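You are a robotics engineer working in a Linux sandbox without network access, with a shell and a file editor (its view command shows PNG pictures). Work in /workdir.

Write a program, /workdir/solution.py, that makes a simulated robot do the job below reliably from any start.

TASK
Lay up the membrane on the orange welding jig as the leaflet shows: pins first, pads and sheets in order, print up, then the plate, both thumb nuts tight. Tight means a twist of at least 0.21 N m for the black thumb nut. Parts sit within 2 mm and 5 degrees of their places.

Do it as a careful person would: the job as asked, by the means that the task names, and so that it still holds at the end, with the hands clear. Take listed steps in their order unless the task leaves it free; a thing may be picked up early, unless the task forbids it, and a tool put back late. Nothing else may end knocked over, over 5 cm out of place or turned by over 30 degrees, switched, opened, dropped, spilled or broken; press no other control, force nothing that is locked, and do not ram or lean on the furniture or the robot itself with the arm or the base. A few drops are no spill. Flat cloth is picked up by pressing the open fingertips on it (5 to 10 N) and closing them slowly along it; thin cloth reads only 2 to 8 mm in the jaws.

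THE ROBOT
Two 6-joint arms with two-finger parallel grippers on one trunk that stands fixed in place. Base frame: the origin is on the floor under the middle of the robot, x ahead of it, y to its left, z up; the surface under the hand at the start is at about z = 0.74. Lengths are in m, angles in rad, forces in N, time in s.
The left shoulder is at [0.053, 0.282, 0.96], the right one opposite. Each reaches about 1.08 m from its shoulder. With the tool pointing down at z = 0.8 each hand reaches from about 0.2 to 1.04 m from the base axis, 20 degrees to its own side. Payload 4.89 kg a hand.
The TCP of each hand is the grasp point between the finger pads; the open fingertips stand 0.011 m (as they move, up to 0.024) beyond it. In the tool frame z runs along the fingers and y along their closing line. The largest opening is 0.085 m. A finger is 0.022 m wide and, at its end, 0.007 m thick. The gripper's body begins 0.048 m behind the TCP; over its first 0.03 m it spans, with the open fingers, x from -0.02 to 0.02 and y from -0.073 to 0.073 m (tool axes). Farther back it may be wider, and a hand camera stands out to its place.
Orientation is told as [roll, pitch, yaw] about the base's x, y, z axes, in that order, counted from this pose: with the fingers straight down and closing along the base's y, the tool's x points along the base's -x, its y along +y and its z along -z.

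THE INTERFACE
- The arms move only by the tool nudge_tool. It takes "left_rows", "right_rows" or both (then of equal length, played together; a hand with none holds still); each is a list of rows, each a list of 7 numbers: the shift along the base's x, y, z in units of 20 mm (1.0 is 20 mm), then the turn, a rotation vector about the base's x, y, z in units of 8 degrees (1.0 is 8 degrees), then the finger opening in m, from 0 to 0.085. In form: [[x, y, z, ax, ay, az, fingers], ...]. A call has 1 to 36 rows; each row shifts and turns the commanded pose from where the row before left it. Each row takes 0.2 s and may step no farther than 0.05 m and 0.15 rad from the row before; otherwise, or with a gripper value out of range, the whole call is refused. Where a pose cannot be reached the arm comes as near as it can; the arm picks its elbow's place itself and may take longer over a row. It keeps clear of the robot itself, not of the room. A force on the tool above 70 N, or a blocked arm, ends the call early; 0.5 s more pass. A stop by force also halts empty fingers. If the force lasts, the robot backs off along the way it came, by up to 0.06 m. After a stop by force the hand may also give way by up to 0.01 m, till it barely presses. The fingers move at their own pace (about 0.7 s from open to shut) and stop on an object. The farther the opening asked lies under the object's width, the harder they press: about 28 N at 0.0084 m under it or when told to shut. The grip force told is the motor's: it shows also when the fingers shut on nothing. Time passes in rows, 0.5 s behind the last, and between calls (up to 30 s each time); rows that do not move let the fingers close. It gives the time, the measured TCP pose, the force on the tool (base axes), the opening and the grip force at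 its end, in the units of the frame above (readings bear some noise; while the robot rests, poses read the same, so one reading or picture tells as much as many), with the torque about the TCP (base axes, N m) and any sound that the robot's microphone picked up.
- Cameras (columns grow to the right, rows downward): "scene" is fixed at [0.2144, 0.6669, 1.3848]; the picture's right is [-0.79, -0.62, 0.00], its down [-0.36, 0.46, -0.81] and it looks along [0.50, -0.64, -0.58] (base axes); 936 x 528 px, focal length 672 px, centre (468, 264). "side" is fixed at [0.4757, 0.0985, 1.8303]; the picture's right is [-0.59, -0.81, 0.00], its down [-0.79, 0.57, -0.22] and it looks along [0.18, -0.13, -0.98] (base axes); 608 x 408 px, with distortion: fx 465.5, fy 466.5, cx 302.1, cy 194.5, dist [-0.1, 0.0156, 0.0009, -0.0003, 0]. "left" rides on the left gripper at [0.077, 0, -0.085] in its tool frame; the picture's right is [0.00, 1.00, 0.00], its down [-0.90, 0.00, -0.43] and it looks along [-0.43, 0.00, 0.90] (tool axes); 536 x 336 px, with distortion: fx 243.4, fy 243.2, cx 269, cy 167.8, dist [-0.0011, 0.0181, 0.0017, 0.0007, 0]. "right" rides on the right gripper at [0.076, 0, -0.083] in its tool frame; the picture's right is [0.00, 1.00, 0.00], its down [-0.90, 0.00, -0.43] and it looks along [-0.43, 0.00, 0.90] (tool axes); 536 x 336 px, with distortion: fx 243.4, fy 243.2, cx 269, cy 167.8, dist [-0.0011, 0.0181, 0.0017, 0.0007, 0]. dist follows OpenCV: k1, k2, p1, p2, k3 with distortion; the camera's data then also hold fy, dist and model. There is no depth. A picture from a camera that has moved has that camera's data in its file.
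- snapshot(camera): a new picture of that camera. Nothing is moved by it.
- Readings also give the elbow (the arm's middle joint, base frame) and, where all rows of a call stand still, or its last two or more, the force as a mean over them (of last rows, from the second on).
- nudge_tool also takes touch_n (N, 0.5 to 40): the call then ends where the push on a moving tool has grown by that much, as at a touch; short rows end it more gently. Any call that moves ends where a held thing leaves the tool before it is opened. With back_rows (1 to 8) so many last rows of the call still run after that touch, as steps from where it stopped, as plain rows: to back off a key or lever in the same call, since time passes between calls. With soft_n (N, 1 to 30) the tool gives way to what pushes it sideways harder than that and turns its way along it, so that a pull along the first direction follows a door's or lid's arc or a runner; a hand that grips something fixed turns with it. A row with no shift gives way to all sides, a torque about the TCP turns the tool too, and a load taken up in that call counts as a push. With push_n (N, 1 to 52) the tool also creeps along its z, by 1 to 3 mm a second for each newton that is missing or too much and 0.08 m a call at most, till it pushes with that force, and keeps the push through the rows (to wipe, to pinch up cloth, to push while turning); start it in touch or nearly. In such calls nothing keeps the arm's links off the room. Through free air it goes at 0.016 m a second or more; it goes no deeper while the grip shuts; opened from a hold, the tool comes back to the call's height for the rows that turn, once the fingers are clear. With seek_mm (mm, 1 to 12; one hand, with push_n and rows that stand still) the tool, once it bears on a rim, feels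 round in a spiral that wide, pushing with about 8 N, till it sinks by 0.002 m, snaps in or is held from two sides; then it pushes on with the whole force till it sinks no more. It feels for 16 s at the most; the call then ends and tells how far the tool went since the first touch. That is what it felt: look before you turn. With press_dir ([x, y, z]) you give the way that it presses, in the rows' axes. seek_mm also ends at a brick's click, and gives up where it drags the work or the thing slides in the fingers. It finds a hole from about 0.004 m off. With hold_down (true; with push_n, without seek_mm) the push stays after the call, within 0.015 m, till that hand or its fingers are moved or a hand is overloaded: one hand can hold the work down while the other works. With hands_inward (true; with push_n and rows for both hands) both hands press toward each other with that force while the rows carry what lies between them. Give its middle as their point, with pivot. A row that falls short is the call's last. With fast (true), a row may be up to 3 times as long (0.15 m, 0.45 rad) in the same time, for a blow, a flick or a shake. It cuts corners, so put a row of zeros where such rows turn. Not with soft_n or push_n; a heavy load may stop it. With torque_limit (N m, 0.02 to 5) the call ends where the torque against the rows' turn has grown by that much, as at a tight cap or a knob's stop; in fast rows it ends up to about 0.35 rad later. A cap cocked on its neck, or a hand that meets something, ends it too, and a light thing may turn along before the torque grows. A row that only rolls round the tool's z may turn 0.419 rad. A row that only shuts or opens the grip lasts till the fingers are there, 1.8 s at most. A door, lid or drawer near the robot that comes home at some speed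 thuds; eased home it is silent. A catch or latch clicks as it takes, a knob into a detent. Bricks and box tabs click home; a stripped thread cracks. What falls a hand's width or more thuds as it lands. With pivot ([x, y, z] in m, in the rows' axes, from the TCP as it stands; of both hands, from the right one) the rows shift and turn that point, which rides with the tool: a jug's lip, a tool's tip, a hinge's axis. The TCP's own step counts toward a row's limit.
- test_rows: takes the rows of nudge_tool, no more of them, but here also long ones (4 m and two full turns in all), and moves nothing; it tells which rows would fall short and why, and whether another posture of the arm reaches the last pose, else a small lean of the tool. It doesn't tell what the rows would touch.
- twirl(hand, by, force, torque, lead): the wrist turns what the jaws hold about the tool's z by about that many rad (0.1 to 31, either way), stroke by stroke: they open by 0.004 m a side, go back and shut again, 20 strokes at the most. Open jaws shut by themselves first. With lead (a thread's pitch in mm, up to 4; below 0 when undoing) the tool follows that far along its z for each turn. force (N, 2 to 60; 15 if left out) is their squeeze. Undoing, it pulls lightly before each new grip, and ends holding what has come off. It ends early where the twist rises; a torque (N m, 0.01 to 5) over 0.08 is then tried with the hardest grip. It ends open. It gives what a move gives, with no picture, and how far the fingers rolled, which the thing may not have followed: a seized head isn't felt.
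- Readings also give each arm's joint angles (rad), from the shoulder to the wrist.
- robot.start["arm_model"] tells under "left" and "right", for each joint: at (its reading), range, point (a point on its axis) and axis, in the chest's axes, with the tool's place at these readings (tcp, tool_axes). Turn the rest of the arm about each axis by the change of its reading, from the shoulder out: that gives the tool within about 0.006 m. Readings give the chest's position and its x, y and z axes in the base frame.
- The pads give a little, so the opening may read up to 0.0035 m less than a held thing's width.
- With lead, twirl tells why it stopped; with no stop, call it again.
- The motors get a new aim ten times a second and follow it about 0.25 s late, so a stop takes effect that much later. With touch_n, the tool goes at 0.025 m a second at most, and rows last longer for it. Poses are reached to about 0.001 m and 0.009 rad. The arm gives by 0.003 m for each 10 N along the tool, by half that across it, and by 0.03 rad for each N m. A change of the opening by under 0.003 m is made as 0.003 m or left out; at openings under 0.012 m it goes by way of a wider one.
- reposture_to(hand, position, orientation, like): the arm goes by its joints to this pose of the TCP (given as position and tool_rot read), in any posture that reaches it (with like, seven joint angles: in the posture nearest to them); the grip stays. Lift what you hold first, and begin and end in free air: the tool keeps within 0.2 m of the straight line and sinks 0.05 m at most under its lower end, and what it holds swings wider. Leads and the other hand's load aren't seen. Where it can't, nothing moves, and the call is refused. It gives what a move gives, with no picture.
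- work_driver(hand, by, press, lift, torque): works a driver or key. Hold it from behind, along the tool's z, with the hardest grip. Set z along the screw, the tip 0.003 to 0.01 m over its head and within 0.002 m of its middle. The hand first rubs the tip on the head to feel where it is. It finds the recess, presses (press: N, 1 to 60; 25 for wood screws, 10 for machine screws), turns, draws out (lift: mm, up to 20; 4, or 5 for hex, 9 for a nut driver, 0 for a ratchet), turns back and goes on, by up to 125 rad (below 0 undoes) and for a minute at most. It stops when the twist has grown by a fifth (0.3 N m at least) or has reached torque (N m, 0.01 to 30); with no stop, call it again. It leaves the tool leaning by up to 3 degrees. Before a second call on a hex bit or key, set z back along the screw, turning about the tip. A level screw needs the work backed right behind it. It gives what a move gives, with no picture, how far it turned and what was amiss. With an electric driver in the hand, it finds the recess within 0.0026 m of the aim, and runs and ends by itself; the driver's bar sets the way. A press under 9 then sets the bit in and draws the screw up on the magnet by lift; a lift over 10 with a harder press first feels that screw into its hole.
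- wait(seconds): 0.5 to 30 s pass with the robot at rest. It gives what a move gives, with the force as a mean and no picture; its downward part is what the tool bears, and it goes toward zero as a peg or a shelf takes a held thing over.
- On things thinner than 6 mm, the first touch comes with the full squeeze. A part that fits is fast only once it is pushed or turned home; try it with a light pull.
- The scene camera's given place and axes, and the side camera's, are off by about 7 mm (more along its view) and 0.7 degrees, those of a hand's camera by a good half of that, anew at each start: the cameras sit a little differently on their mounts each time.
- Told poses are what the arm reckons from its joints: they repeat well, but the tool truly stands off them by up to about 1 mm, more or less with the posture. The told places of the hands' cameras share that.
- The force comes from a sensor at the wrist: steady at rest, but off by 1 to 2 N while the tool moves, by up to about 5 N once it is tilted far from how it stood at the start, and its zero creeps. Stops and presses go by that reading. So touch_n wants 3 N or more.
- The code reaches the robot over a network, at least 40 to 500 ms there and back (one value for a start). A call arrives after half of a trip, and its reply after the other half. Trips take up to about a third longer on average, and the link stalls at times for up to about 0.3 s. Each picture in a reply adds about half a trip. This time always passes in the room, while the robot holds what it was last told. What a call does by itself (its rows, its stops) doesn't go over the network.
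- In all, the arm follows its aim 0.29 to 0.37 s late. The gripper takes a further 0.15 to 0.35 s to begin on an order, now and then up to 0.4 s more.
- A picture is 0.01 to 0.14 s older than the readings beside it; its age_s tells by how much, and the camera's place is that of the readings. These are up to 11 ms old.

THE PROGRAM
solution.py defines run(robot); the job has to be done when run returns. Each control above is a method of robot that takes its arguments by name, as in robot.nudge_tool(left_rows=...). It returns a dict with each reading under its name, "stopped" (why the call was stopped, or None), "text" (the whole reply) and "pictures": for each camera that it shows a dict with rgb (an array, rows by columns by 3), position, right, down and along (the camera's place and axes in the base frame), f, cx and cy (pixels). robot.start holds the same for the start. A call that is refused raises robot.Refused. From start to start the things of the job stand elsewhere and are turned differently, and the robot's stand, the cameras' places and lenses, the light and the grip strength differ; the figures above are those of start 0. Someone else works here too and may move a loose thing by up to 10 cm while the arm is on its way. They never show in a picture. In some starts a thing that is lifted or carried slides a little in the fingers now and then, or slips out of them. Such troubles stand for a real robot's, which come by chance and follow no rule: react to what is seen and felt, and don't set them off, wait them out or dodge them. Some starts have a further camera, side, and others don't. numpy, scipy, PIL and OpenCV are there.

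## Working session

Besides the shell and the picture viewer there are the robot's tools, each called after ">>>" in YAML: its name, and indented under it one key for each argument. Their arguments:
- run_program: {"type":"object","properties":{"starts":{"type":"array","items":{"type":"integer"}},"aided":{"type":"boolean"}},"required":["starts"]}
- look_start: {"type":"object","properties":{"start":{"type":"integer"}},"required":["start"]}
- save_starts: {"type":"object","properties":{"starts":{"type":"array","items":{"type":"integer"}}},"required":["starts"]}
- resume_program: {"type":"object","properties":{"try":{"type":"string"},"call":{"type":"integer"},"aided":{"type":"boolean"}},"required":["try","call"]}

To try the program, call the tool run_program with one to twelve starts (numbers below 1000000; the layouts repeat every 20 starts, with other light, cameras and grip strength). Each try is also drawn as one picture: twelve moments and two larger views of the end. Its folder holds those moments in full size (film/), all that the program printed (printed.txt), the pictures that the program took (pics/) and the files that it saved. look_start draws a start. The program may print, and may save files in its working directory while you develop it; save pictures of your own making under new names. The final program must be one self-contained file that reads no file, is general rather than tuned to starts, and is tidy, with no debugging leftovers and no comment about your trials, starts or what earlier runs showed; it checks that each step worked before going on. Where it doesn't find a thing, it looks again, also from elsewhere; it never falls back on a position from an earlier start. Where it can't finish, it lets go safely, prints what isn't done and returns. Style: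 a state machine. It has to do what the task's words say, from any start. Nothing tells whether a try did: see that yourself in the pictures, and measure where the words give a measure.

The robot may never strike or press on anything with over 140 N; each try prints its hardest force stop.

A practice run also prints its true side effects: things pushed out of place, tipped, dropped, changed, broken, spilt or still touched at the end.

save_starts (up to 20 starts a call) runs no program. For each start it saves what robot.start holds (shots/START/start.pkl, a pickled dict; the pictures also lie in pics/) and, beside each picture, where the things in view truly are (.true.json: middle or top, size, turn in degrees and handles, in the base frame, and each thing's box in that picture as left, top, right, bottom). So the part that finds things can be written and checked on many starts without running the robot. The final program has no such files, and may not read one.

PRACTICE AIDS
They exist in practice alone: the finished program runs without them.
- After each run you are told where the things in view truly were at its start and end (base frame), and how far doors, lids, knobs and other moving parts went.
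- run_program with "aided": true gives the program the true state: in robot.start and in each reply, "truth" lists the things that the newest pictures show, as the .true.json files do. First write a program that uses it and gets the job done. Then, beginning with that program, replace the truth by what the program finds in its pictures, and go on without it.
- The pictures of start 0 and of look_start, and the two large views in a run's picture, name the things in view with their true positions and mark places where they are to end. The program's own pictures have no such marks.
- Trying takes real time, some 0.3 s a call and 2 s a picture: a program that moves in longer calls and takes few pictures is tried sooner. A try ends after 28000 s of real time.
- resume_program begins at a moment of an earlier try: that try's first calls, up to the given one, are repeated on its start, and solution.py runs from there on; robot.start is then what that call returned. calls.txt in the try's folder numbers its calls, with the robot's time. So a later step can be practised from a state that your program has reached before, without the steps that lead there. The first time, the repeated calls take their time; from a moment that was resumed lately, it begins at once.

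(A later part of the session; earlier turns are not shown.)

>>> run_program:
  starts: [210,211,212,213,214,215,216,217,218,219]
  aided: false

```text
start 210: the program ran to its end; ended at 1874 s after 840 calls; force stops 0; side effects: none; picture: runs/026_start210/film.png
truly, at the start (base frame, m): silicone pad middle [0.832, 0.414, 0.769], turned -89.0 degrees; green circuit sheet middle [0.914, -0.178, 0.768], turned -91.0 degrees; yellow spacer sheet middle [0.914, 0.41, 0.768], turned -89.0 degrees; white circuit sheet middle [0.75, -0.176, 0.768], turned -91.0 degrees; blue face sheet middle [0.75, 0.412, 0.768], turned -89.0 degrees; silicone pad middle [0.832, -0.18, 0.769], turned -91.0 degrees; pressure plate middle [0.94, 0.135, 0.744], turned -90.0 degrees; register pin middle [0.843, 0.203, 0.745], turned 92.0 degrees; register pin middle [0.831, 0.169, 0.754], turned -4.0 degrees; register pin middle [0.837, 0.055, 0.754], turned 57.0 degrees; black thumb nut middle [0.872, 0.233, 0.749], turned 83.0 degrees; black thumb nut middle [0.842, -0.003, 0.749], turned 75.0 degrees; keycap middle [0.767, 0.621, 0.751], turned -85.0 degrees
truly, at the end (base frame, m): silicone pad middle [0.77, 0.117, 0.769], turned -90.0 degrees; green circuit sheet middle [0.77, 0.117, 0.771], turned -90.0 degrees; yellow spacer sheet middle [0.77, 0.117, 0.772], turned -90.0 degrees; white circuit sheet middle [0.77, 0.118, 0.773], turned -90.0 degrees; blue face sheet middle [0.77, 0.117, 0.774], turned -90.0 degrees; silicone pad middle [0.77, 0.118, 0.776], turned -90.0 degrees; pressure plate middle [0.77, 0.118, 0.782], turned -90.0 degrees; register pin middle [0.758, 0.2, 0.77], turned 163.0 degrees; register pin middle [0.77, 0.036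, 0.771], turned -3.0 degrees; black thumb nut middle [0.77, 0.226, 0.794], turned -29.0 degrees; black thumb nut middle [0.77, 0.01, 0.794], turned -27.0 degrees; keycap middle [0.767, 0.621, 0.751], turned -85.0 degrees; keycap middle [0.765, 0.674, 0.751], turned -91.0 degrees; keycap middle [0.765, 0.724, 0.751], turned -93.0 degrees; keycap middle [0.814, 0.622, 0.751], turned -91.0 degrees; keycap middle [0.816, 0.673, 0.751], turned -94.0 degrees
[4] lay_layer: the green sits too crookedly in the jaws
[4] lay_layer: the green sits too crookedly in the jaws
[4] check_layer: the green does not lie flat on the stack
[5] carry_layer: the left arm was stopped in row 11 (left hand): the held thing left the tool; the commanded pose 
[5] lay_layer: the yellow does not go over the studs
[5] check_layer: the yellow is not seen on the stack
[5] check_layer: the yellow does not lie flat on the stack
[5] lay_layer: the yellow sits too crookedly in the jaws
[9] carry_layer: the left arm was stopped in row 6 (left hand): the held thing left the tool; the commanded pose i
[11] start_nut: the right arm was stopped in row 6 (right hand): the held thing left the tool; the commanded pose i
[11] inspect: the nut is not where it seemed to be
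steps 12 t 1874 cpu 357 injected 0

start 211: the program ran to its end; ended at 1004 s after 373 calls; force stops 0; side effects: none; picture: runs/026_start211/film.png
truly, at the start (base frame, m): silicone pad middle [0.682, 0.264, 0.769], turned -89.0 degrees; green circuit sheet middle [0.764, -0.328, 0.768], turned -91.0 degrees; yellow spacer sheet middle [0.764, 0.26, 0.768], turned -89.0 degrees; white circuit sheet middle [0.6, -0.326, 0.768], turned -91.0 degrees; blue face sheet middle [0.6, 0.262, 0.768], turned -89.0 degrees; silicone pad middle [0.682, -0.33, 0.769], turned -91.0 degrees; pressure plate middle [0.819, -0.046, 0.744], turned -89.0 degrees; register pin middle [0.707, -0.005, 0.754], turned 176.0 degrees; register pin middle [0.73, -0.033, 0.758], turned -90.0 degrees; register pin middle [0.728, -0.171, 0.754], turned 133.0 degrees; black thumb nut middle [0.745, 0.064, 0.749], turned 159.0 degrees; black thumb nut middle [0.86, -0.262, 0.749], turned -48.0 degrees
truly, at the end (base frame, m): silicone pad middle [0.62, -0.032, 0.776], turned -90.0 degrees; green circuit sheet middle [0.62, -0.033, 0.771], turned -90.0 degrees; yellow spacer sheet middle [0.62, -0.033, 0.772], turned -90.0 degrees; white circuit sheet middle [0.62, -0.033, 0.773], turned -90.0 degrees; blue face sheet middle [0.62, -0.033, 0.774], turned -90.0 degrees; silicone pad middle [0.62, -0.033, 0.769], turned -90.0 degrees; pressure plate middle [0.62, -0.032, 0.782], turned -90.0 degrees; register pin middle [0.608, 0.05, 0.77], turned 165.0 degrees; register pin middle [0.632, 0.05, 0.77], turned 2.0 degrees; black thumb nut middle [0.62, 0.075, 0.794], turned -179.0 degrees; black thumb nut middle [0.62, -0.141, 0.794], turned -45.0 degrees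; keycap middle [0.617, 0.47, 0.751], turned -85.0 degrees; keycap middle [0.615, 0.524, 0.751], turned -91.0 degrees; keycap middle [0.615, 0.574, 0.751], turned -93.0 degrees; keycap middle [0.664, 0.472, 0.751], turned -91.0 degrees; keycap middle [0.666, 0.523, 0.751], turned -94.0 degrees
steps 12 t 1004 cpu 104 injected 0

start 212: the program ran to its end; ended at 961 s after 481 calls; force stops 0; side effects: none; picture: runs/026_start212/film.png
truly, at the start (base frame, m): silicone pad middle [0.682, 0.314, 0.769], turned -89.0 degrees; green circuit sheet middle [0.764, -0.278, 0.768], turned -91.0 degrees; yellow spacer sheet middle [0.764, 0.31, 0.768], turned -89.0 degrees; white circuit sheet middle [0.6, -0.276, 0.768], turned -91.0 degrees; blue face sheet middle [0.6, 0.312, 0.768], turned -89.0 degrees; silicone pad middle [0.682, -0.28, 0.769], turned -91.0 degrees; pressure plate middle [0.8, 0.025, 0.744], turned -97.0 degrees; register pin middle [0.431, 0.272, 0.754], turned -3.0 degrees; register pin middle [0.73, 0.017, 0.758], turned -90.0 degrees; register pin middle [0.844, -0.155, 0.754], turned 142.0 degrees; black thumb nut middle [0.488, 0.147, 0.749], turned 98.0 degrees; black thumb nut middle [0.856, -0.26, 0.749], turned -121.0 degrees
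truly, at the end (base frame, m): silicone pad middle [0.62, 0.017, 0.776], turned -90.0 degrees; green circuit sheet middle [0.62, 0.017, 0.771], turned -90.0 degrees; yellow spacer sheet middle [0.62, 0.018, 0.772], turned -90.0 degrees; white circuit sheet middle [0.62, 0.018, 0.773], turned -90.0 degrees; blue face sheet middle [0.62, 0.018, 0.774], turned -90.0 degrees; silicone pad middle [0.62, 0.017, 0.769], turned -90.0 degrees; pressure plate middle [0.7, -0.023, 0.751], turned -90.0 degrees; register pin middle [0.62, -0.065, 0.77], turned -144.0 degrees; black thumb nut middle [0.488, 0.147, 0.749], turned 98.0 degrees; black thumb nut middle [0.856, -0.26, 0.749], turned -121.0 degrees; keycap middle [0.617, 0.52, 0.751], turned -85.0 degrees; keycap middle [0.615, 0.574, 0.751], turned -91.0 degrees; keycap middle [0.664, 0.522, 0.751], turned -91.0 degrees; keycap middle [0.666, 0.573, 0.751], turned -94.0 degrees; keycap middle [0.663, 0.621, 0.751], turned -85.0 degrees; keycap tray middle [0.69, 0.597, 0.745], turned -90.0 degrees
[9] carry_layer: the left arm was stopped in row 6 (left hand): the held thing left the tool; the commanded pose i
[9] slide: the plate can be neither gripped nor slid
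[9] slide: the plate can be neither gripped nor slid
[9] slide: the plate can be neither gripped nor slid
[9] slide: the plate can be neither gripped nor slid
[9] slide: the plate can be neither gripped nor slid
[9] slide: the plate can be neither gripped nor slid
[9] Not done: plate, nut, nut
steps 9 t 960 cpu 161 injected 0

start 213: the program ran to its end; ended at 1066 s after 402 calls; force stops 0; side effects: none; picture: runs/026_start213/film.png
truly, at the start (base frame, m): silicone pad middle [0.732, 0.414, 0.769], turned -89.0 degrees; green circuit sheet middle [0.814, -0.178, 0.768], turned -91.0 degrees; yellow spacer sheet middle [0.814, 0.41, 0.768], turned -89.0 degrees; white circuit sheet middle [0.65, -0.176, 0.768], turned -91.0 degrees; blue face sheet middle [0.65, 0.412, 0.768], turned -89.0 degrees; silicone pad middle [0.732, -0.18, 0.769], turned -91.0 degrees; pressure plate middle [0.85, 0.093, 0.744], turned -89.0 degrees; register pin middle [0.499, 0.307, 0.754], turned 111.0 degrees; register pin middle [0.78, 0.117, 0.758], turned -90.0 degrees; register pin middle [0.511, -0.07, 0.754], turned -85.0 degrees; black thumb nut middle [0.566, 0.258, 0.749], turned -86.0 degrees; black thumb nut middle [0.539, -0.184, 0.749], turned 33.0 degrees
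truly, at the end (base frame, m): silicone pad middle [0.67, 0.118, 0.769], turned -90.0 degrees; green circuit sheet middle [0.67, 0.118, 0.771], turned -90.0 degrees; yellow spacer sheet middle [0.67, 0.118, 0.772], turned -90.0 degrees; white circuit sheet middle [0.669, 0.117, 0.773], turned -90.0 degrees; blue face sheet middle [0.67, 0.117, 0.774], turned -90.0 degrees; silicone pad middle [0.67, 0.118, 0.776], turned -90.0 degrees; pressure plate middle [0.669, 0.117, 0.782], turned -90.0 degrees; black thumb nut middle [0.67, 0.225, 0.794], turned 169.0 degrees; black thumb nut middle [0.67, 0.009, 0.794], turned 77.0 degrees; keycap middle [0.667, 0.62, 0.751], turned -85.0 degrees; keycap middle [0.714, 0.622, 0.751], turned -91.0 degrees; keycap middle [0.716, 0.673, 0.751], turned -94.0 degrees; keycap middle [0.713, 0.721, 0.751], turned -85.0 degrees; keycap middle [0.765, 0.623, 0.751], turned -88.0 degrees; keycap tray middle [0.74, 0.697, 0.745], turned -90.0 degrees; keycap middle [0.763, 0.671, 0.751], turned -87.0 degrees
[11] pick: the nut is not in the jaws
steps 12 t 1066 cpu 94 injected 0

start 214: the program ran to its end; ended at 974 s after 372 calls; force stops 1, the hardest at 70 N; side effects: none; picture: runs/026_start214/film.png
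truly, at the start (base frame, m): silicone pad middle [0.732, 0.264, 0.769], turned -89.0 degrees; green circuit sheet middle [0.814, -0.328, 0.768], turned -91.0 degrees; yellow spacer sheet middle [0.814, 0.26, 0.768], turned -89.0 degrees; white circuit sheet middle [0.65, -0.326, 0.768], turned -91.0 degrees; blue face sheet middle [0.65, 0.262, 0.768], turned -89.0 degrees; silicone pad middle [0.732, -0.33, 0.769], turned -91.0 degrees; pressure plate middle [0.856, -0.101, 0.744], turned -89.0 degrees; register pin middle [0.855, 0.053, 0.754], turned 121.0 degrees; register pin middle [0.78, -0.033, 0.758], turned -90.0 degrees; register pin middle [0.789, -0.153, 0.754], turned 159.0 degrees; black thumb nut middle [0.931, 0.215, 0.749], turned 44.0 degrees; black thumb nut middle [0.909, -0.324, 0.749], turned -80.0 degrees; keycap middle [0.667, 0.47, 0.751], turned -85.0 degrees; keycap middle [0.714, 0.472, 0.751], turned -91.0 degrees; keycap middle [0.765, 0.473, 0.751], turned -88.0 degrees; keycap middle [0.813, 0.471, 0.751], turned -88.0 degrees
truly, at the end (base frame, m): silicone pad middle [0.67, -0.032, 0.776], turned -90.0 degrees; green circuit sheet middle [0.669, -0.033, 0.771], turned -90.0 degrees; yellow spacer sheet middle [0.67, -0.032, 0.772], turned -90.0 degrees; white circuit sheet middle [0.669, -0.033, 0.773], turned -90.0 degrees; blue face sheet middle [0.67, -0.033, 0.774], turned -90.0 degrees; silicone pad middle [0.67, -0.033, 0.769], turned -90.0 degrees; pressure plate middle [0.67, -0.033, 0.782], turned -90.0 degrees; black thumb nut middle [0.67, 0.075, 0.794], turned 3.0 degrees; black thumb nut middle [0.67, -0.141, 0.794], turned 7.0 degrees; keycap middle [0.713, 0.571, 0.751], turned -85.0 degrees; keycap tray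 middle [0.74, 0.547, 0.745], turned -90.0 degrees; keycap middle [0.714, 0.624, 0.751], turned -86.0 degrees; keycap middle [0.764, 0.571, 0.751], turned -84.0 degrees; keycap middle [0.765, 0.621, 0.751], turned -94.0 degrees
steps 12 t 974 cpu 84 injected 0

start 215: the program ran to its end; ended at 1041 s after 356 calls; force stops 0; side effects: none; picture: runs/026_start215/film.png
truly, at the start (base frame, m): silicone pad middle [0.782, 0.364, 0.769], turned -89.0 degrees; green circuit sheet middle [0.864, -0.228, 0.768], turned -91.0 degrees; yellow spacer sheet middle [0.864, 0.36, 0.768], turned -89.0 degrees; white circuit sheet middle [0.7, -0.226, 0.768], turned -91.0 degrees; blue face sheet middle [0.7, 0.362, 0.768], turned -89.0 degrees; silicone pad middle [0.782, -0.23, 0.769], turned -91.0 degrees; pressure plate middle [0.892, 0.069, 0.744], turned -88.0 degrees; register pin middle [0.657, 0.196, 0.754], turned -70.0 degrees; register pin middle [0.83, 0.067, 0.758], turned -90.0 degrees; register pin middle [0.645, -0.098, 0.754], turned -112.0 degrees; black thumb nut middle [0.959, 0.379, 0.749], turned -171.0 degrees; black thumb nut middle [0.584, -0.021, 0.749], turned -18.0 degrees; keycap middle [0.717, 0.57, 0.751], turned -85.0 degrees; keycap middle [0.764, 0.572, 0.751], turned -91.0 degrees; keycap middle [0.815, 0.573, 0.751], turned -88.0 degrees; keycap middle [0.715, 0.624, 0.751], turned -91.0 degrees
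truly, at the end (base frame, m): silicone pad middle [0.72, 0.067, 0.769], turned -90.0 degrees; green circuit sheet middle [0.721, 0.068, 0.771], turned -90.0 degrees; yellow spacer sheet middle [0.72, 0.068, 0.772], turned -90.0 degrees; white circuit sheet middle [0.72, 0.068, 0.773], turned -90.0 degrees; blue face sheet middle [0.72, 0.068, 0.774], turned -90.0 degrees; silicone pad middle [0.72, 0.068, 0.776], turned -90.0 degrees; pressure plate middle [0.72, 0.068, 0.782], turned -90.0 degrees; register pin middle [0.732, 0.15, 0.77], turned -111.0 degrees; register pin middle [0.72, -0.014, 0.77], turned 168.0 degrees; black thumb nut middle [0.72, 0.175, 0.794], turned 68.0 degrees; black thumb nut middle [0.72, -0.041, 0.794], turned -87.0 degrees; keycap middle [0.717, 0.57, 0.751], turned -85.0 degrees; keycap middle [0.715, 0.624, 0.751], turned -91.0 degrees; keycap middle [0.715, 0.674, 0.751], turned -93.0 degrees; keycap middle [0.764, 0.572, 0.751], turned -91.0 degrees; keycap middle [0.766, 0.623, 0.751], turned -94.0 degrees
steps 12 t 1040 cpu 85 injected 0

start 216: the program ran to its end; ended at 1418 s after 638 calls; force stops 0; side effects: none; picture: runs/026_start216/film.png
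truly, at the start (base frame, m): silicone pad middle [0.732, 0.414, 0.769], turned -89.0 degrees; green circuit sheet middle [0.814, -0.178, 0.768], turned -91.0 degrees; yellow spacer sheet middle [0.814, 0.41, 0.768], turned -89.0 degrees; white circuit sheet middle [0.65, -0.176, 0.768], turned -91.0 degrees; blue face sheet middle [0.65, 0.412, 0.768], turned -89.0 degrees; silicone pad middle [0.732, -0.18, 0.769], turned -91.0 degrees; pressure plate middle [0.86, 0.107, 0.744], turned -86.0 degrees; register pin middle [0.775, 0.205, 0.754], turned 169.0 degrees; register pin middle [0.78, 0.117, 0.758], turned -90.0 degrees; register pin middle [0.78, 0.075, 0.758], turned -90.0 degrees; black thumb nut middle [0.786, 0.014, 0.749], turned -79.0 degrees; keycap middle [0.667, 0.621, 0.751], turned -85.0 degrees; keycap middle [0.714, 0.622, 0.751], turned -91.0 degrees
truly, at the end (base frame, m): silicone pad middle [0.67, 0.118, 0.769], turned -90.0 degrees; green circuit sheet middle [0.67, 0.118, 0.771], turned -90.0 degrees; yellow spacer sheet middle [0.67, 0.118, 0.772], turned -90.0 degrees; white circuit sheet middle [0.67, 0.118, 0.773], turned -90.0 degrees; blue face sheet middle [0.669, 0.118, 0.774], turned -90.0 degrees; silicone pad middle [0.669, 0.117, 0.776], turned -90.0 degrees; pressure plate middle [0.67, 0.118, 0.782], turned -90.0 degrees; register pin middle [0.682, 0.199, 0.771], turned -151.0 degrees; register pin middle [0.658, 0.199, 0.771], turned -51.0 degrees; register pin middle [0.67, 0.036, 0.77], turned -59.0 degrees; black thumb nut middle [0.67, 0.225, 0.794], turned -113.0 degrees; black thumb nut middle [0.67, 0.009, 0.794], turned -167.0 degrees; keycap middle [0.667, 0.621, 0.751], turned -85.0 degrees; keycap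 middle [0.665, 0.674, 0.751], turned -91.0 degrees; keycap middle [0.714, 0.622, 0.751], turned -91.0 degrees; keycap middle [0.665, 0.724, 0.751], turned -93.0 degrees
[4] carry_layer: the right arm was stopped in row 7 (right hand): the held thing left the tool; the commanded pose
[8] carry_layer: the right arm was stopped in row 6 (right hand): the held thing left the tool; the commanded pose
[9] carry_layer: the left arm was stopped in row 7 (left hand): the held thing left the tool; the commanded pose i
[10] choose: no nut is in sight
[11] inspect: the nut is not where it seemed to be
[11] start_nut: the right arm was stopped in row 5 (right hand): the held thing left the tool; the commanded pose i
[11] set_down: the left arm was stopped in row 6 (left hand): the held thing left the tool; the commanded pose is n
[11] inspect: the nut is not where it seemed to be
steps 12 t 1418 cpu 164 injected 0

start 217: the program ran to its end; ended at 1050 s after 374 calls; force stops 0; side effects: none; picture: runs/026_start217/film.png
truly, at the start (base frame, m): silicone pad middle [0.682, 0.264, 0.769], turned -89.0 degrees; green circuit sheet middle [0.764, -0.328, 0.768], turned -91.0 degrees; yellow spacer sheet middle [0.764, 0.26, 0.768], turned -89.0 degrees; white circuit sheet middle [0.6, -0.326, 0.768], turned -91.0 degrees; blue face sheet middle [0.6, 0.262, 0.768], turned -89.0 degrees; silicone pad middle [0.682, -0.33, 0.769], turned -91.0 degrees; pressure plate middle [0.804, -0.035, 0.744], turned -93.0 degrees; register pin middle [0.73, 0.009, 0.758], turned -90.0 degrees; register pin middle [0.73, -0.033, 0.758], turned -90.0 degrees; register pin middle [0.73, -0.075, 0.758], turned -90.0 degrees; black thumb nut middle [0.715,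 0.055, 0.749], turned -72.0 degrees; black thumb nut middle [0.495, -0.226, 0.749], turned 2.0 degrees
truly, at the end (base frame, m): silicone pad middle [0.62, -0.032, 0.776], turned -90.0 degrees; green circuit sheet middle [0.62, -0.033, 0.771], turned -90.0 degrees; yellow spacer sheet middle [0.62, -0.033, 0.772], turned -90.0 degrees; white circuit sheet middle [0.62, -0.032, 0.773], turned -90.0 degrees; blue face sheet middle [0.62, -0.032, 0.774], turned -90.0 degrees; silicone pad middle [0.62, -0.033, 0.769], turned -90.0 degrees; pressure plate middle [0.62, -0.032, 0.782], turned -90.0 degrees; register pin middle [0.632, 0.05, 0.77], turned -92.0 degrees; register pin middle [0.608, 0.049, 0.77], turned -80.0 degrees; black thumb nut middle [0.62, 0.075, 0.794], turned 41.0 degrees; black thumb nut middle [0.62, -0.141, 0.794], turned 61.0 degrees; keycap middle [0.617, 0.47, 0.751], turned -85.0 degrees; keycap middle [0.615, 0.524, 0.751], turned -91.0 degrees; keycap middle [0.615, 0.574, 0.751], turned -93.0 degrees; keycap middle [0.663, 0.571, 0.751], turned -85.0 degrees; keycap tray middle [0.69, 0.547, 0.745], turned -90.0 degrees
steps 12 t 1050 cpu 108 injected 0

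start 218: the program ran to its end; ended at 961 s after 375 calls; force stops 0; side effects: none; picture: runs/026_start218/film.png
truly, at the start (base frame, m): silicone pad middle [0.732, 0.414, 0.769], turned -89.0 degrees; green circuit sheet middle [0.814, -0.178, 0.768], turned -91.0 degrees; yellow spacer sheet middle [0.814, 0.41, 0.768], turned -89.0 degrees; white circuit sheet middle [0.65, -0.176, 0.768], turned -91.0 degrees; blue face sheet middle [0.65, 0.412, 0.768], turned -89.0 degrees; silicone pad middle [0.732, -0.18, 0.769], turned -91.0 degrees; pressure plate middle [0.861, 0.122, 0.744], turned -87.0 degrees; register pin middle [0.772, 0.189, 0.754], turned 138.0 degrees; register pin middle [0.78, 0.117, 0.758], turned -90.0 degrees; register pin middle [0.791, 0.024, 0.754], turned 57.0 degrees; black thumb nut middle [0.478, 0.325, 0.749], turned 109.0 degrees; black thumb nut middle [0.892, -0.106, 0.749], turned -78.0 degrees
truly, at the end (base frame, m): silicone pad middle [0.67, 0.117, 0.776], turned -90.0 degrees; green circuit sheet middle [0.67, 0.118, 0.771], turned -90.0 degrees; yellow spacer sheet middle [0.67, 0.118, 0.772], turned -90.0 degrees; white circuit sheet middle [0.67, 0.117, 0.773], turned -90.0 degrees; blue face sheet middle [0.67, 0.117, 0.774], turned -90.0 degrees; silicone pad middle [0.67, 0.118, 0.769], turned -90.0 degrees; pressure plate middle [0.67, 0.118, 0.782], turned -90.0 degrees; register pin middle [0.658, 0.2, 0.77], turned 177.0 degrees; register pin middle [0.682, 0.199, 0.77], turned -120.0 degrees; register pin middle [0.67, 0.035, 0.771], turned 52.0 degrees; black thumb nut middle [0.67, 0.225, 0.794], turned -4.0 degrees; black thumb nut middle [0.67, 0.009, 0.794], turned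 -24.0 degrees; keycap middle [0.667, 0.62, 0.751], turned -85.0 degrees; keycap middle [0.665, 0.674, 0.751], turned -91.0 degrees; keycap middle [0.714, 0.622, 0.751], turned -91.0 degrees; keycap middle [0.665, 0.724, 0.751], turned -93.0 degrees
steps 12 t 961 cpu 91 injected 0

start 219: the program ran to its end; ended at 1240 s after 441 calls; force stops 0; side effects: none; picture: runs/026_start219/film.png
truly, at the start (base frame, m): silicone pad middle [0.782, 0.414, 0.769], turned -89.0 degrees; green circuit sheet middle [0.864, -0.178, 0.768], turned -91.0 degrees; yellow spacer sheet middle [0.864, 0.41, 0.768], turned -89.0 degrees; white circuit sheet middle [0.7, -0.176, 0.768], turned -91.0 degrees; blue face sheet middle [0.7, 0.412, 0.768], turned -89.0 degrees; silicone pad middle [0.782, -0.18, 0.769], turned -91.0 degrees; pressure plate middle [0.92, 0.135, 0.744], turned -92.0 degrees; register pin middle [0.82, 0.252, 0.754], turned 161.0 degrees; register pin middle [0.83, 0.117, 0.758], turned -90.0 degrees; register pin middle [0.785, 0.092, 0.754], turned 122.0 degrees; black thumb nut middle [0.935, 0.308, 0.749], turned 92.0 degrees; black thumb nut middle [0.84, 0.015, 0.749], turned -103.0 degrees; keycap middle [0.717, 0.621, 0.751], turned -85.0 degrees; keycap middle [0.764, 0.622, 0.751], turned -91.0 degrees; keycap middle [0.815, 0.623, 0.751], turned -88.0 degrees
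truly, at the end (base frame, m): silicone pad middle [0.72, 0.118, 0.769], turned -90.0 degrees; green circuit sheet middle [0.719, 0.118, 0.771], turned -90.0 degrees; yellow spacer sheet middle [0.72, 0.118, 0.772], turned -90.0 degrees; white circuit sheet middle [0.72, 0.117, 0.773], turned -90.0 degrees; blue face sheet middle [0.72, 0.117, 0.774], turned -90.0 degrees; silicone pad middle [0.72, 0.118, 0.776], turned -90.0 degrees; pressure plate middle [0.721, 0.118, 0.782], turned -90.0 degrees; register pin middle [0.732, 0.2, 0.77], turned 104.0 degrees; register pin middle [0.72, 0.036, 0.771], turned -149.0 degrees; register pin middle [0.708, 0.2, 0.771], turned 15.0 degrees; black thumb nut middle [0.72, 0.226, 0.794], turned -15.0 degrees; black thumb nut middle [0.72, 0.01, 0.794], turned -159.0 degrees; keycap middle [0.717, 0.621, 0.751], turned -85.0 degrees; keycap middle [0.764, 0.622, 0.751], turned -91.0 degrees; keycap middle [0.815, 0.623, 0.751], turned -88.0 degrees; keycap tray middle [0.79, 0.697, 0.745], turned -90.0 degrees
[2] insert_pin: the left arm was stopped in row 6 (left hand): the held thing left the tool; the commanded pose is
steps 12 t 1240 cpu 100 injected 0
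```

```bash
cd /workdir; echo "--- 214"; grep -n "force" runs/026_start214/log.txt | cut -c1-420 | head -3; n=$(grep -n "stopped" runs/026_start214/log.txt | grep -i "force\|70" | head -1 | cut -d: -f1); sed -n "$((n-7)),$((n+3))p" runs/026_start214/log.txt | cut -c1-260; echo "--- 212"; grep -A400 "TROUBLE carry_layer" runs/026_start212/log.txt | grep "==\|parts\|plan\|TROUBLE\|confirm\|feel\|slid" | cut -c1-200 | head -30
```

```text
--- 214
19:   25 l nudge_tool n=24 {'touch_n': 4.0} p=[0.6711, -0.0352, 0.792] rot=[0.0, 0.0, -1.571] F=[-0.1, 0.2, 0.9] T=[-0.07, -0.02, 0.02] w=0.0 20.4 stopped in row 16 (left hand): the force on the tool changed by as much as was asked; the commanded pose now lies on the row's line, as far along as the tool got
34:   50 r nudge_tool n=24 {'touch_n': 4.0} p=[0.6636, -0.0348, 0.7921] rot=[0.0, 0.003, 1.571] F=[-0.4, 0.0, 1.1] T=[0.01, -0.04, 0.0] w=0.0 20.2 stopped in row 16 (right hand): the force on the tool changed by as much as was asked; the commanded pose now lies on the row's line, as far along as the tool got
90:   138 r nudge_tool n=12 {'touch_n': 6.0} p=[0.6698, -0.115, 0.7957] rot=[0.004, 0.0, 1.218] F=[0.2, -0.1, 0.3] T=[0.04, -0.01, 0.0] w=0.01 17.2 stopped in row 12 (right hand): the force on the tool changed by as much as was asked; the commanded pose now lies on the row's line, as far along as the tool got
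   16 l nudge_tool n=18 {} p=[0.6667, -0.0353, 0.9012] rot=[-0.004, 0.0, -0.798] F=[0.3, -0.3, -1.1] T=[0.05, 0.03, -0.02] w=0.0851 0.1 
   look #4
   18 l nudge_tool n=7 {} p=[0.6674, 0.0346, 0.8655] rot=[0.002, 0.002, -1.571] F=[0.5, 0.5, -0.4] T=[-0.06, 0.06, 0.01] w=0.0851 0.1 
   look #5
   20 l nudge_tool n=2 {} p=[0.6671, 0.0646, 0.8358] rot=[0.002, 0.0, -1.569] F=[-0.1, -0.1, -0.9] T=[0.01, -0.01, 0.01] w=0.0851 0.0 
   look #6
   21 l nudge_tool n=5 {} p=[0.6712, -0.0352, 0.8325] rot=[0.0, 0.0, -1.571] F=[0.4, 0.2, -0.5] T=[0.0, 0.07, -0.01] w=0.0 20.9 
   25 l nudge_tool n=24 {'touch_n': 4.0} p=[0.6711, -0.0352, 0.792] rot=[0.0, 0.0, -1.571] F=[-0.1, 0.2, 0.9] T=[-0.07, -0.02, 0.02] w=0.0 20.4 stopped in row 16 (left hand): the force on the tool changed by as much as was asked; the commanded pose now lies on
   27 l nudge_tool n=3 {} p=[0.671, -0.035, 0.8347] rot=[0.0, 0.0, -1.571] F=[0.6, -0.4, -0.9] T=[0.07, 0.08, -0.01] w=0.0 20.3 
   feel calibrate pin -0.3
   30 l nudge_tool n=15 {} p=[0.4602, 0.4527, 0.9795] rot=[0.0, -0.004, -0.007] F=[0.5, 0.1, -0.8] T=[0.01, 0.07, -0.02] w=0.0 20.4 
--- 212
!! TROUBLE carry_layer the left arm was stopped in row 6 (left hand): the held thing left the tool; the commanded pose is now the measured one
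== 632 step 9 recover
== 636 step 9 search
   parts ['plate [ 0.7    -0.033   0.7507] tilt 16 yaw 0 '] missing [] cpu 7.4
== 651 step 9 choose
   plan plate [ 0.7    -0.033   0.7507] tilt 16 yaw 0 NO GRIP  cpu 5.8
== 651 step 9 find_edge
   feel find_edge plate -0.1
   feel find_edge plate -6.3
   feel find_edge plate -0.0
   feel find_edge plate -0.2
   feel find_edge plate -5.9
   feel find_edge plate -6.1
== 711 step 9 slide
   slid to plate [ 0.7    -0.053   0.7507] tilt 16 yaw 0 edge 0.284
== 724 step 9 search
   parts ['plate [ 0.6992 -0.034   0.751 ] tilt 16 yaw 0 '] missing [] cpu 1.6
== 739 step 9 choose
   plan plate [ 0.6992 -0.034   0.751 ] tilt 16 yaw 0 NO GRIP  cpu 6.2
== 739 step 9 slide
   slid to plate [ 0.6992 -0.014   0.751 ] tilt 16 yaw 0 edge 0.284
== 757 step 9 search
   parts ['plate [ 0.6992 -0.0228  0.7511] tilt 16 yaw -180 '] missing [] cpu 0.3
== 773 step 9 choose
   plan plate [ 0.6992 -0.0228  0.7511] tilt 16 yaw -180 NO GRIP  cpu 6.1
== 773 step 9 slide
   slid to plate [ 0.6993 -0.0428  0.7511] tilt 16 yaw -180 edge 0.284
== 794 step 9 search
   parts ['plate [ 0.699  -0.0235  0.7511] tilt 16 yaw 0 '] missing [] cpu 1.7
== 814 step 9 choose
```

```bash
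cd /workdir; grep -A900 "step 4 choose" runs/026_start210/log.txt | grep -B1000 "step 6 choose" | grep "==\|parts\|plan\|TROUBLE\|confirm\|feel\|slid\|inhand" | grep -v "== .* \(recover\|inspect\|choose\|pick\)" | cut -c1-210 | head -120
```

```text
   plan green [ 0.9133 -0.1784  0.7677] tilt 0 yaw -1 right c2.1 o0.064 g[ -0. -32.  13.] ang[89.  0.  0.] -> seat [0.769 0.116 0.77 ] ang[90.  0.  0.]  cpu 0.7
   confirm True 3 green [ 0.9133 -0.1784  0.7677] tilt 0 yaw -1 -> green [ 0.9134 -0.178   0.7678] tilt 0 yaw 179 score 0.72 
   plan green [ 0.9134 -0.178   0.7678] tilt 0 yaw 179 right c2.1 o0.064 g[ -0. -32.  13.] ang[-91.  -0.   0.] -> seat [0.769 0.116 0.77 ] ang[90.  0.  0.]  cpu 0.8
== 360 step 4 carry_layer
== 367 step 4 lay_layer
   inhand share 0.89 n 93 d [ -0.1 -53.   -0.2] rot [-0.11 -0.01  0.2 ] 
   inhand share 0.81 n 94 d [-0.4 -0.6 -3.9] rot [-0.5  -0.01 -0.07] 
   inhand share 0.79 n 92 d [ 0.3  1.  -0.5] rot [-0.16  0.06 -0.  ] 
   inhand share 0.83 n 96 d [-0.1 -0.2  0.1] rot [ 0.08  0.03 -0.02] 
   inhand share 0.73 n 82 d [  0.4 -21.8  -5.4] rot [ 8.67 -0.1   0.08] 
   inhand share 0.72 n 80 d [-0.1  0.3 -0.2] rot [-0.09 -0.02 -0.  ] 
!! TROUBLE lay_layer the green sits too crookedly in the jaws
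== 387 step 4 put_back
== 387 step 4 set_down
   plan green [ 0.9134 -0.178   0.7678] tilt 0 yaw 179 right c2.7 o0.064 g[ -0. -43.  13.] ang[-91.  -0.   0.] -> seat [0.769 0.116 0.77 ] ang[90.  0.  0.]  cpu 1.1
   confirm True 3 green [ 0.9134 -0.178   0.7678] tilt 0 yaw 179 -> green [ 0.9136 -0.1784  0.7675] tilt 0 yaw -1 score 0.70 
   plan green [ 0.9136 -0.1784  0.7675] tilt 0 yaw -1 right c2.5 o0.064 g[ -0. -32.  13.] ang[89. -0.  0.] -> seat [0.769 0.116 0.77 ] ang[90.  0.  0.]  cpu 1.9
== 424 step 4 carry_layer
   inhand share 0.75 n 95 d [ 0.1  0.1 -0.1] rot [-0.29 -0.15 -0.09] 
== 432 step 4 lay_layer
   inhand share 0.80 n 101 d [ -0.2 -45.9  -0.7] rot [-4.    0.17  0.23] 
   inhand share 0.80 n 97 d [-0.1  0.2  0.1] rot [ 0.14  0.06 -0.  ] 
   inhand share 0.80 n 91 d [  0.  -21.   -2.9] rot [4.52 0.01 0.06] 
   inhand share 0.77 n 88 d [-0.   0.1  0. ] rot [-0.03 -0.   -0.02] 
!! TROUBLE lay_layer the green sits too crookedly in the jaws
== 449 step 4 put_back
== 449 step 4 set_down
   plan green [ 0.9136 -0.1784  0.7675] tilt 0 yaw -1 right c3.1 o0.064 g[ -0. -43.  13.] ang[89. -0.  0.] -> seat [0.769 0.116 0.77 ] ang[90.  0.  0.]  cpu 1.1
   confirm True 3 green [ 0.9136 -0.1784  0.7675] tilt 0 yaw -1 -> green [ 0.913  -0.1783  0.7681] tilt 0 yaw 180 score 0.70 
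   plan green [ 0.913  -0.1783  0.7681] tilt 0 yaw 180 right c3.3 o0.064 g[ -0. -43.  13.] ang[-90.  -0.   0.] -> seat [0.769 0.116 0.77 ] ang[90.  0.  0.]  cpu 1.1
== 481 step 4 carry_layer
== 488 step 4 lay_layer
   inhand share 0.62 n 73 d [-0.7 -0.1  1.1] rot [0.24 0.01 0.44] 
   inhand share 0.71 n 84 d [ 0.   0.  -0.4] rot [-0.3  -0.   -0.12] 
   inhand share 0.69 n 82 d [0.2 0.  0.4] rot [ 0.29 -0.03 -0.03] 
   inhand share 0.64 n 74 d [-0.4  0.3  1.8] rot [0.79 0.06 0.2 ] 
== 515 step 4 check_layer
   feel check_layer green 13.9
!! TROUBLE check_layer the green does not lie flat on the stack
== 522 step 4 search
   confirm False 6 green [0.7694 0.1164 0.7702] tilt 0 yaw 0 -> green [0.7691 0.116  0.7846] tilt 0 yaw -180 score 0.00 
   parts ['green [0.7691 0.116  0.7846] tilt 0 yaw -180 '] missing [] cpu 5.2
   plan green [0.7691 0.116  0.7846] tilt 0 yaw -180 left c1.0 o0.064 g[-0. 21. 13.] ang[90. -0. -0.] -> seat [0.77  0.118 0.77 ] ang[-90.   0.   0.]  cpu 0.4
   confirm True 3 green [0.7691 0.116  0.7846] tilt 0 yaw -180 -> green [0.77   0.1181 0.7853] tilt 0 yaw -180 score 0.88 
   plan green [0.77   0.1181 0.7853] tilt 0 yaw -180 left c0.9 o0.064 g[ -0. -21.  13.] ang[-90.   0.  -0.] -> seat [0.77  0.118 0.77 ] ang[90.  0.  0.]  cpu 0.4
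== 561 step 4 carry_layer
== 568 step 4 lay_layer
   inhand share 0.67 n 68 d [-0.   1.1  0.3] rot [0.39 0.06 0.06] 
   inhand share 0.77 n 77 d [0.  0.1 0.4] rot [0.14 0.08 0.03] 
   inhand share 0.74 n 75 d [-0.2 -0.1 -0.2] rot [-0.14 -0.11  0.01] 
== 579 step 4 check_layer
   feel check_layer green -0.2
== 587 step 4 next_step
   plan yellow [0.9137 0.4118 0.7689] tilt 0 yaw 1 left c1.8 o0.064 g[-0. 32. 13.] ang[-89.   0.   0.] -> seat [0.77  0.118 0.771] ang[-90.   0.   0.]  cpu 0.7
   confirm True 3 yellow [0.9137 0.4118 0.7689] tilt 0 yaw 1 -> yellow [0.914  0.4119 0.7686] tilt 0 yaw 1 score 0.94 
   plan yellow [0.914  0.4119 0.7686] tilt 0 yaw 1 left c1.8 o0.064 g[-0. 32. 13.] ang[-89.   0.   0.] -> seat [0.77  0.118 0.771] ang[-90.   0.   0.]  cpu 0.7
== 608 step 5 carry_layer
!! TROUBLE carry_layer the left arm was stopped in row 11 (left hand): the held thing left the tool; the commanded pose is now the measured one
== 615 step 5 search
   parts ['yellow [0.8528 0.3711 0.7688] tilt 0 yaw 2 '] missing [] cpu 7.7
   plan yellow [0.8528 0.3711 0.7688] tilt 0 yaw 2 left c2.1 o0.064 g[-0. 10. 13.] ang[-88.   0.   0.] -> seat [0.77  0.118 0.771] ang[-90.   0.   0.]  cpu 0.7
   confirm True 3 yellow [0.8528 0.3711 0.7688] tilt 0 yaw 2 -> yellow [0.8527 0.3716 0.7691] tilt 0 yaw 2 score 0.96 
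   plan yellow [0.8527 0.3716 0.7691] tilt 0 yaw 2 left c2.1 o0.064 g[-0. 10. 13.] ang[-88.   0.   0.] -> seat [0.77  0.118 0.771] ang[-90.   0.   0.]  cpu 0.9
== 650 step 5 carry_layer
   inhand share 0.53 n 66 d [  0.  -23.2  -1.6] rot [ 0.19  0.01 -0.03] 
== 662 step 5 lay_layer
   inhand share 0.49 n 62 d [-0.   0.1 -0.8] rot [ 0.35 -0.04  0.07] 
   inhand share 0.45 n 56 d [-0.   0.   0.5] rot [-0.06 -0.06 -0.09] 
   inhand share 0.47 n 59 d [ 0.2 -0.1  0.3] rot [-0.26 -0.05  0.01] 
   inhand share 0.45 n 57 d [-0.2  0.  -0.5] rot [ 0.44 -0.07  0.11] 
   inhand share 0.44 n 55 d [ 0.1  0.1 -1.9] rot [4.6  0.   0.03] 
   inhand share 0.43 n 54 d [ 0.2 -0.  -1.5] rot [ 4.27 -0.05  0.09] 
   inhand share 0.41 n 52 d [-0.1  0.  -2.1] rot [ 4.62 -0.01 -0.  ] 
   inhand share 0.46 n 57 d [-0.2  0.3 -1.8] rot [ 4.71  0.01 -0.07] 
   inhand share 0.42 n 53 d [ 0.3 -0.2  0.7] rot [-0.19 -0.03  0.14] 
   inhand share 0.46 n 56 d [-0.1 -0.5  1.9] rot [-1.07  0.01 -0.08] 
   inhand share 0.48 n 61 d [ 0.5  0.4 -3.1] rot [1.61 0.1  0.09] 
   inhand share 0.52 n 63 d [-0.7 -0.4  3. ] rot [-1.68  0.03 -0.22] 
   inhand share 0.63 n 84 d [ 0.4 23.5 -2.9] rot [ 5.26 -0.08  0.3 ] 
   inhand share 0.63 n 68 d [ 0.1 25.7  0.9] rot [-1.34 -0.07  0.08] 
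   inhand share 0.62 n 67 d [-0.   1.1  0.3] rot [ 0.15 -0.03  0.05] 
   inhand share 0.60 n 77 d [ -0.2 -50.1  -0.1] rot [-0.01  0.05 -0.09] 
   inhand share 0.48 n 62 d [ 0.2 -0.3 -0. ] rot [ 0.07 -0.02  0.  ] 
   inhand share 0.72 n 99 d [-0.2 23.5 -0.3] rot [ 3.98 -0.13  0.05] 
!! TROUBLE lay_layer the yellow does not go over the studs
== 796 step 5 put_back
== 796 step 5 set_down
   plan yellow [0.8527 0.3716 0.7691] tilt 0 yaw 2 left c2.7 o0.064 g[-0. -1. 13.] ang[-88.   0.   0.] -> seat [0.77  0.118 0.771] ang[-90.   0.   0.]  cpu 1.2
   confirm True 3 yellow [0.8527 0.3716 0.7691] tilt 0 yaw 2 -> yellow [0.8531 0.3724 0.769 ] tilt 0 yaw 2 score 0.96 
   plan yellow [0.8531 0.3724 0.769 ] tilt 0 yaw 2 left c2.7 o0.064 g[-0. -1. 13.] ang[-88.   0.   0.] -> seat [0.77  0.118 0.771] ang[-90.   0.   0.]  cpu 1.1
== 820 step 5 carry_layer
   inhand share 0.55 n 65 d [  0.3 -22.9  -1.2] rot [ 0.76 -0.03  0.25] 
== 831 step 5 lay_layer
   inhand share 0.50 n 59 d [0.1 0.  0.2] rot [-0.03  0.03 -0.02] 
   inhand share 0.51 n 61 d [-0.4  0.1 -0.4] rot [0.34 0.03 0.02] 
   inhand share 0.49 n 58 d [-0.1 -0.2  0.8] rot [-0.35 -0.01 -0.08] 
   inhand share 0.60 n 61 d [ 0.1 50.3  3.1] rot [ 4.05 -0.18  0.03] 
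   inhand share 0.63 n 64 d [ 0.1 -1.  -1. ] rot [-0.25  0.01 -0.1 ] 
   inhand share 0.59 n 60 d [-0.4  0.9  1. ] rot [ 0.3  -0.06  0.11] 
   inhand share 0.59 n 60 d [-0.   0.6 -0.1] rot [-0.14 -0.1  -0.05] 
   inhand share 0.58 n 59 d [ 0.2  0.2 -0.1] rot [ 0.02 -0.07  0.01] 
   inhand share 0.57 n 58 d [-0.2 -1.8  0.5] rot [-0.23 -0.02 -0.02] 
== 905 step 5 check_layer
!! TROUBLE check_layer the yellow is not seen on the stack
== 908 step 5 search
   confirm False 6 yellow [0.7702 0.1183 0.7719] tilt 0 yaw 0 -> yellow [0.7715 0.1187 0.7723] tilt 0 yaw -179 score 0.23 
   parts ['yellow [0.7703 0.0909 0.7858] tilt 0 yaw 0 '] missing [] cpu 5.7
   plan yellow [0.7703 0.0909 0.7858] tilt 0 yaw 0 right c1.2 o0.064 g[ -0. -21.  13.] ang[90.  0. -0.] -> seat [0.769 0.116 0.771] ang[90.  0.  0.]  cpu 0.4
   confirm True 3 yellow [0.7703 0.0909 0.7858] tilt 0 yaw 0 -> yellow [0.77   0.0892 0.7846] tilt 0 yaw -180 score 0.84 
   plan yellow [0.77   0.0892 0.7846] tilt 0 yaw -180 right c1.6 o0.064 g[ -0. -21.  13.] ang[-90.   0.  -0.] -> seat [0.769 0.116 0.771] ang[90.  0.  0.]  cpu 0.6
== 947 step 5 carry_layer
== 954 step 5 lay_layer
   inhand share 0.53 n 61 d [-0.4 -0.7  0. ] rot [-0.09 -0.12  0.12] 
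   inhand share 0.63 n 73 d [-0.   0.1 -0.4] rot [-0.16 -0.14  0.13] 
   inhand share 0.62 n 73 d [-0.2 -0.1  0.2] rot [ 0.19 -0.14 -0.04] 
== 978 step 5 check_layer
   feel check_layer yellow 13.0
!! TROUBLE check_layer the yellow does not lie flat on the stack
== 985 step 5 search
   confirm False 6 yellow [0.7694 0.1164 0.7712] tilt 0 yaw 0 -> yellow [0.7724 0.1143 0.7736] tilt 0 yaw 0 score 0.25 
```

```bash
cd /workdir; sed -n 1,215p dev/src/d_find.py
```

```text
# ---------------------------------------------------------------- evidence in pictures, from -1 (no) to 1 (yes)

def hue(rgb):
    log = np.log(rgb + 4)
    return log[..., ::2] - log[..., 1:2]


def hue_distances(rgb):
    red, blue = np.moveaxis(hue(rgb), -1, 0)
    return {name: np.hypot(red - known[0], blue - known[1]) for name, known in HUES.items()}


def colour_evidence(rgb, name):
    """Whether the hue is nearer to this one than to any other; the two reds count as one."""
    distance = hue_distances(rgb)
    own = np.min([distance.pop(key) for key in (('jig', 'pad') if name in ('jig', 'pad') else (name,))], 0)
    return np.clip((np.min(list(distance.values()), 0) - own) / 0.2, -1, 1)


def light_evidence(rgb):
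    return np.minimum(colour_evidence(rgb, 'grey'), np.clip((rgb[..., 0] - 80) / 20, -1, 1))


def dark_evidence(rgb):
    return np.minimum(colour_evidence(rgb, 'grey'), np.clip((135 - rgb[..., 0]) / 30, -1, 1))


def layer_evidence(rgb, kind, near_jig=False):
    if kind in ('white', 'plate'):
        return light_evidence(rgb)
    evidence = colour_evidence(rgb, kind)
    if kind == 'green':     # in glare its hue comes close to the mat's
        return np.maximum(evidence, np.clip((rgb[..., 1] - rgb[..., 0] - 65) / 15, -1, 1))
    if kind == 'pad' and near_jig:
        distance = hue_distances(rgb)
        return np.clip((distance['jig'] - distance['pad']) / 0.1, -1, evidence)
    return evidence


def brass_evidence(rgb):
    """Any yellow: brass is pale where it mirrors a lamp."""
    red, blue = np.moveaxis(hue(rgb), -1, 0)
    return np.clip(np.minimum(-0.42 - blue, 0.33 - abs(red - 0.15)) / 0.12, -1, 1)


def nut_evidence(rgb):
    return np.maximum(dark_evidence(rgb), brass_evidence(rgb))


def blanked(rgb, seen):
    """The picture, with the mat's hue wherever it is blind."""
    mat = np.exp(np.float32([HUES['mat'][0], 0, HUES['mat'][1]])) * np.median(rgb[seen, 1])
    return np.where(seen[..., None], rgb, mat)


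def stands_out(image, size):
    """By how much things less than size pixels wide exceed their surroundings."""
    return cv2.morphologyEx(image, cv2.MORPH_TOPHAT, cv2.getStructuringElement(cv2.MORPH_ELLIPSE, (int(size) | 1,) * 2))


def steel_evidence(rgb, pixel_size):
    """Something slender that is greyer and paler than what it lies on."""
    grey = -hue_distances(rgb)['grey']
    greyer, *paler = (stands_out(image, 0.02 / pixel_size) for image in (grey, *np.log([rgb[..., 0] + 6, rgb[..., 2] + 6])))
    paler = np.max(paler, 0)
    evidence = np.maximum(np.minimum(greyer / 0.12 - 2, paler / 0.1 - 1), paler / 0.25 - 2)
    return np.clip(np.minimum(evidence, (grey + 0.38) / 0.08), -1, 1)


def bore_evidence(rgb, pixel_size):
    return np.clip(3 * stands_out(-np.log(rgb.mean(-1) + 6), 0.018 / pixel_size) - 1, -1, 1)


# ---------------------------------------------------------------- searching for patterns

def within(x, y, width, length):
    return (abs(x) < width / 2) & (abs(y) < length / 2)


def framed(x, y, width, length, margin):
    """A pattern that asks for evidence inside a rectangle and for none around it."""
    return 2.0 * within(x, y, width, length) - within(x, y, width + 2 * margin, length + 2 * margin)


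def ringed(x, y, radius, inner, outer):
    """A pattern that asks for evidence inside a circle and for none in a ring around it."""
    distance = np.hypot(x, y)
    return 1.0 * (distance < radius) - ((inner < distance) & (distance < outer))


def degrees(*arguments):
    return np.radians(np.arange(*arguments))


class Chart:
    """A grid over an area (middle and half sides) on which views are merged and searched."""

    def __init__(self, area, z, cell):
        self.cell = cell
        axes = [middle + np.arange(-half, half, cell) for middle, half in zip(*area)]
        self.points = np.stack(np.meshgrid(*axes, [z], indexing='ij'), -1)[:, :, 0]

    def inside(self, box):
        covered = np.zeros(self.points.shape[:2], np.uint8)
        cells = (box.corners() - self.points[0, 0])[:, 1::-1] / self.cell
        return cv2.fillConvexPoly(covered, cv2.convexHull(np.round(cells).astype(np.int32)), 1) > 0

    def merge(self, views, measure):
        """The mean of measure(rgb) over the views, near ones first, and how many see each cell."""
        total, weights, count = np.zeros((3, *self.points.shape[:2]), np.float32)
        for view in views:
            near = view.faces(self.points)
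            for part in ndimage.find_objects(near.astype(int)):
                pixels = view.project(self.points[part])
                seen = near[part] & (view.sample(view.clear, pixels) > 0.99)
                if seen.any():
                    weight = seen / np.sum((self.points[part] - view.camera.p) ** 2, -1) ** 2
                    total[part] += weight * measure(blanked(view.sample(view.rgb, pixels), seen))
                    weights[part] += weight
                    count[part] += seen
        return total / np.maximum(weights, 1e-6), count

    def search(self, evidence, pattern, size, yaws, least, allowed=True):
        """Poses at which the evidence matches pattern(x, y), the best first, each with its score."""
        steps = np.arange(-int(size / self.cell), int(size / self.cell) + 1) * self.cell
        x, y = np.meshgrid(steps, steps, indexing='ij')
        best, angle = np.zeros((2, *evidence.shape), np.float32)
        for yaw in yaws:
            c, s = np.cos(yaw), np.sin(yaw)
            kernel = pattern(c * x + s * y, c * y - s * x).astype(np.float32)
            for side in (kernel > 0, kernel < 0):
                kernel[side] /= 2 * abs(kernel[side].sum())
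            score = cv2.filter2D(evidence, -1, kernel, borderType=cv2.BORDER_CONSTANT) * allowed
            angle[score > best] = yaw
            best = np.maximum(best, score)
        while best.max() > least:
            cell = np.unravel_index(np.argmax(best), best.shape)
            yield Pose.flat(*self.points[cell], angle[cell]), best[cell]
            best[np.linalg.norm(self.points[..., :2] - self.points[cell][:2], axis=-1) < min(size, 0.04)] = 0


# ---------------------------------------------------------------- the fixed things

def find_jig(views, area, bench):
    def pattern(x, y):
        return framed(x, y, *BASE_SIZE[:2], 0.016) - 4.0 * within(x - LABEL[0], y, *LABEL[1:])

    chart = Chart(area, bench + BASE_SIZE[2], 0.003)
    evidence, _ = chart.merge(views, lambda rgb: colour_evidence(rgb, 'jig'))
    for pose, _ in chart.search(evidence, pattern, 0.18, degrees(-180, 180, 4), 0.5):
        return pose.shifted(-BASE_SIZE[2] * UP)
    return None


def fit_jig(views, pose):
    """The jig's pose together with the mounting of the camera that took the views."""
    top = BASE_SIZE[2]
    marks = [hole(rectangle(LABEL[0], 0, top, *LABEL[1:]))]
    marks += [hole(ring(x, y, top + 0.0005, SCREW_RADIUS, 10)) for x, y in SCREWS]
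    edges = rectangle(0, 0, top, *BASE_SIZE[:2])
    sights = [(view, view.rgb[..., 1] - view.rgb[..., 0],
               np.vstack([sharp_edges(edges, pose.inverse()(view.camera.p), top), *marks])) for view in views]
    return fit_outline(sights, pose, (0.01, 0.01, 0, 0, 0, 0.05), (0.004,) * 3 + (0.01,) * 3,
                       reaches=(20, 14, 8, 4, 2, 2))


def find_holder(views, area, bench):
    def pattern(x, y):
        return framed(x, y, *HOLDER_SIZE[:2], 0.008)

    chart = Chart(area, bench + HOLDER_SIZE[2], 0.0015)
    evidence, _ = chart.merge(views, dark_evidence)
    for pose, _ in chart.search(evidence, pattern, 0.08, degrees(-90, 90, 2), 0.5):
        return [Box('holder', pose.shifted(-HOLDER_SIZE[2] * UP), HOLDER_SIZE)]
    return []


def find_leaflet(views, area, bench):
    """The leaflet's board, found by its foot, with its stand and the wall behind it."""
    width = BOARD_SIZE[1]

    def pattern(x, y):
        ends = within(x - 0.004, abs(y) - width / 2 - 0.015, 0.016, 0.030)
        return 1.0 * within(x - 0.006, y, 0.012, width) - within(x + 0.005, y, 0.010, width) - 4.0 * ends

    chart = Chart(area, bench + 0.002, 0.002)
    evidence, _ = chart.merge(views, light_evidence)
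    for foot, _ in chart.search(evidence, pattern, 0.25, degrees(-30, 30, 0.75), 0.55):
        slope = foot * Pose(R=turn((0, -BOARD_SLOPE, 0)))
        return [Box('leaflet', slope * Pose((BOARD_SIZE[0] / 2, 0, -BOARD_SIZE[2])), BOARD_SIZE),
                Box('leaflet', foot * Pose((0.145, 0, 0)), (0.10, width, 0.13)),
                Box('wall', Pose(foot.p + (0.26, 0, 0)), (0.10, 2.0, 1.0))]
    return []


# ---------------------------------------------------------------- fitting the parts

def layer_outline(kind):
    width, length, top = SIZES[kind]
    holes = [ring(x, y, top, PIN_HOLE_RADIUS) for x, y in BUSHINGS]
    holes += [ring(x, y, top, STUD_HOLE_RADIUS) for x, y in STUDS]
    return np.vstack([rectangle(0, 0, top, width, length), hole(np.vstack(holes))])


def fit_layer(views, kind, pose, spread, reaches):
    """Fit a sheet, a pad or the plate by where its own colour ends."""
    top = SIZES[kind][2]
    plain = pose([[(x, y, top) for x in (-0.018, -0.012, 0.012, 0.018) for y in np.arange(-0.12, 0.121, 0.005)
                   if kind in ('pad', 'plate') or abs(y) > 0.09]])
    sights = []
    for view in views:
        own = view.colours(plain)
        if len(own) > 8:
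```

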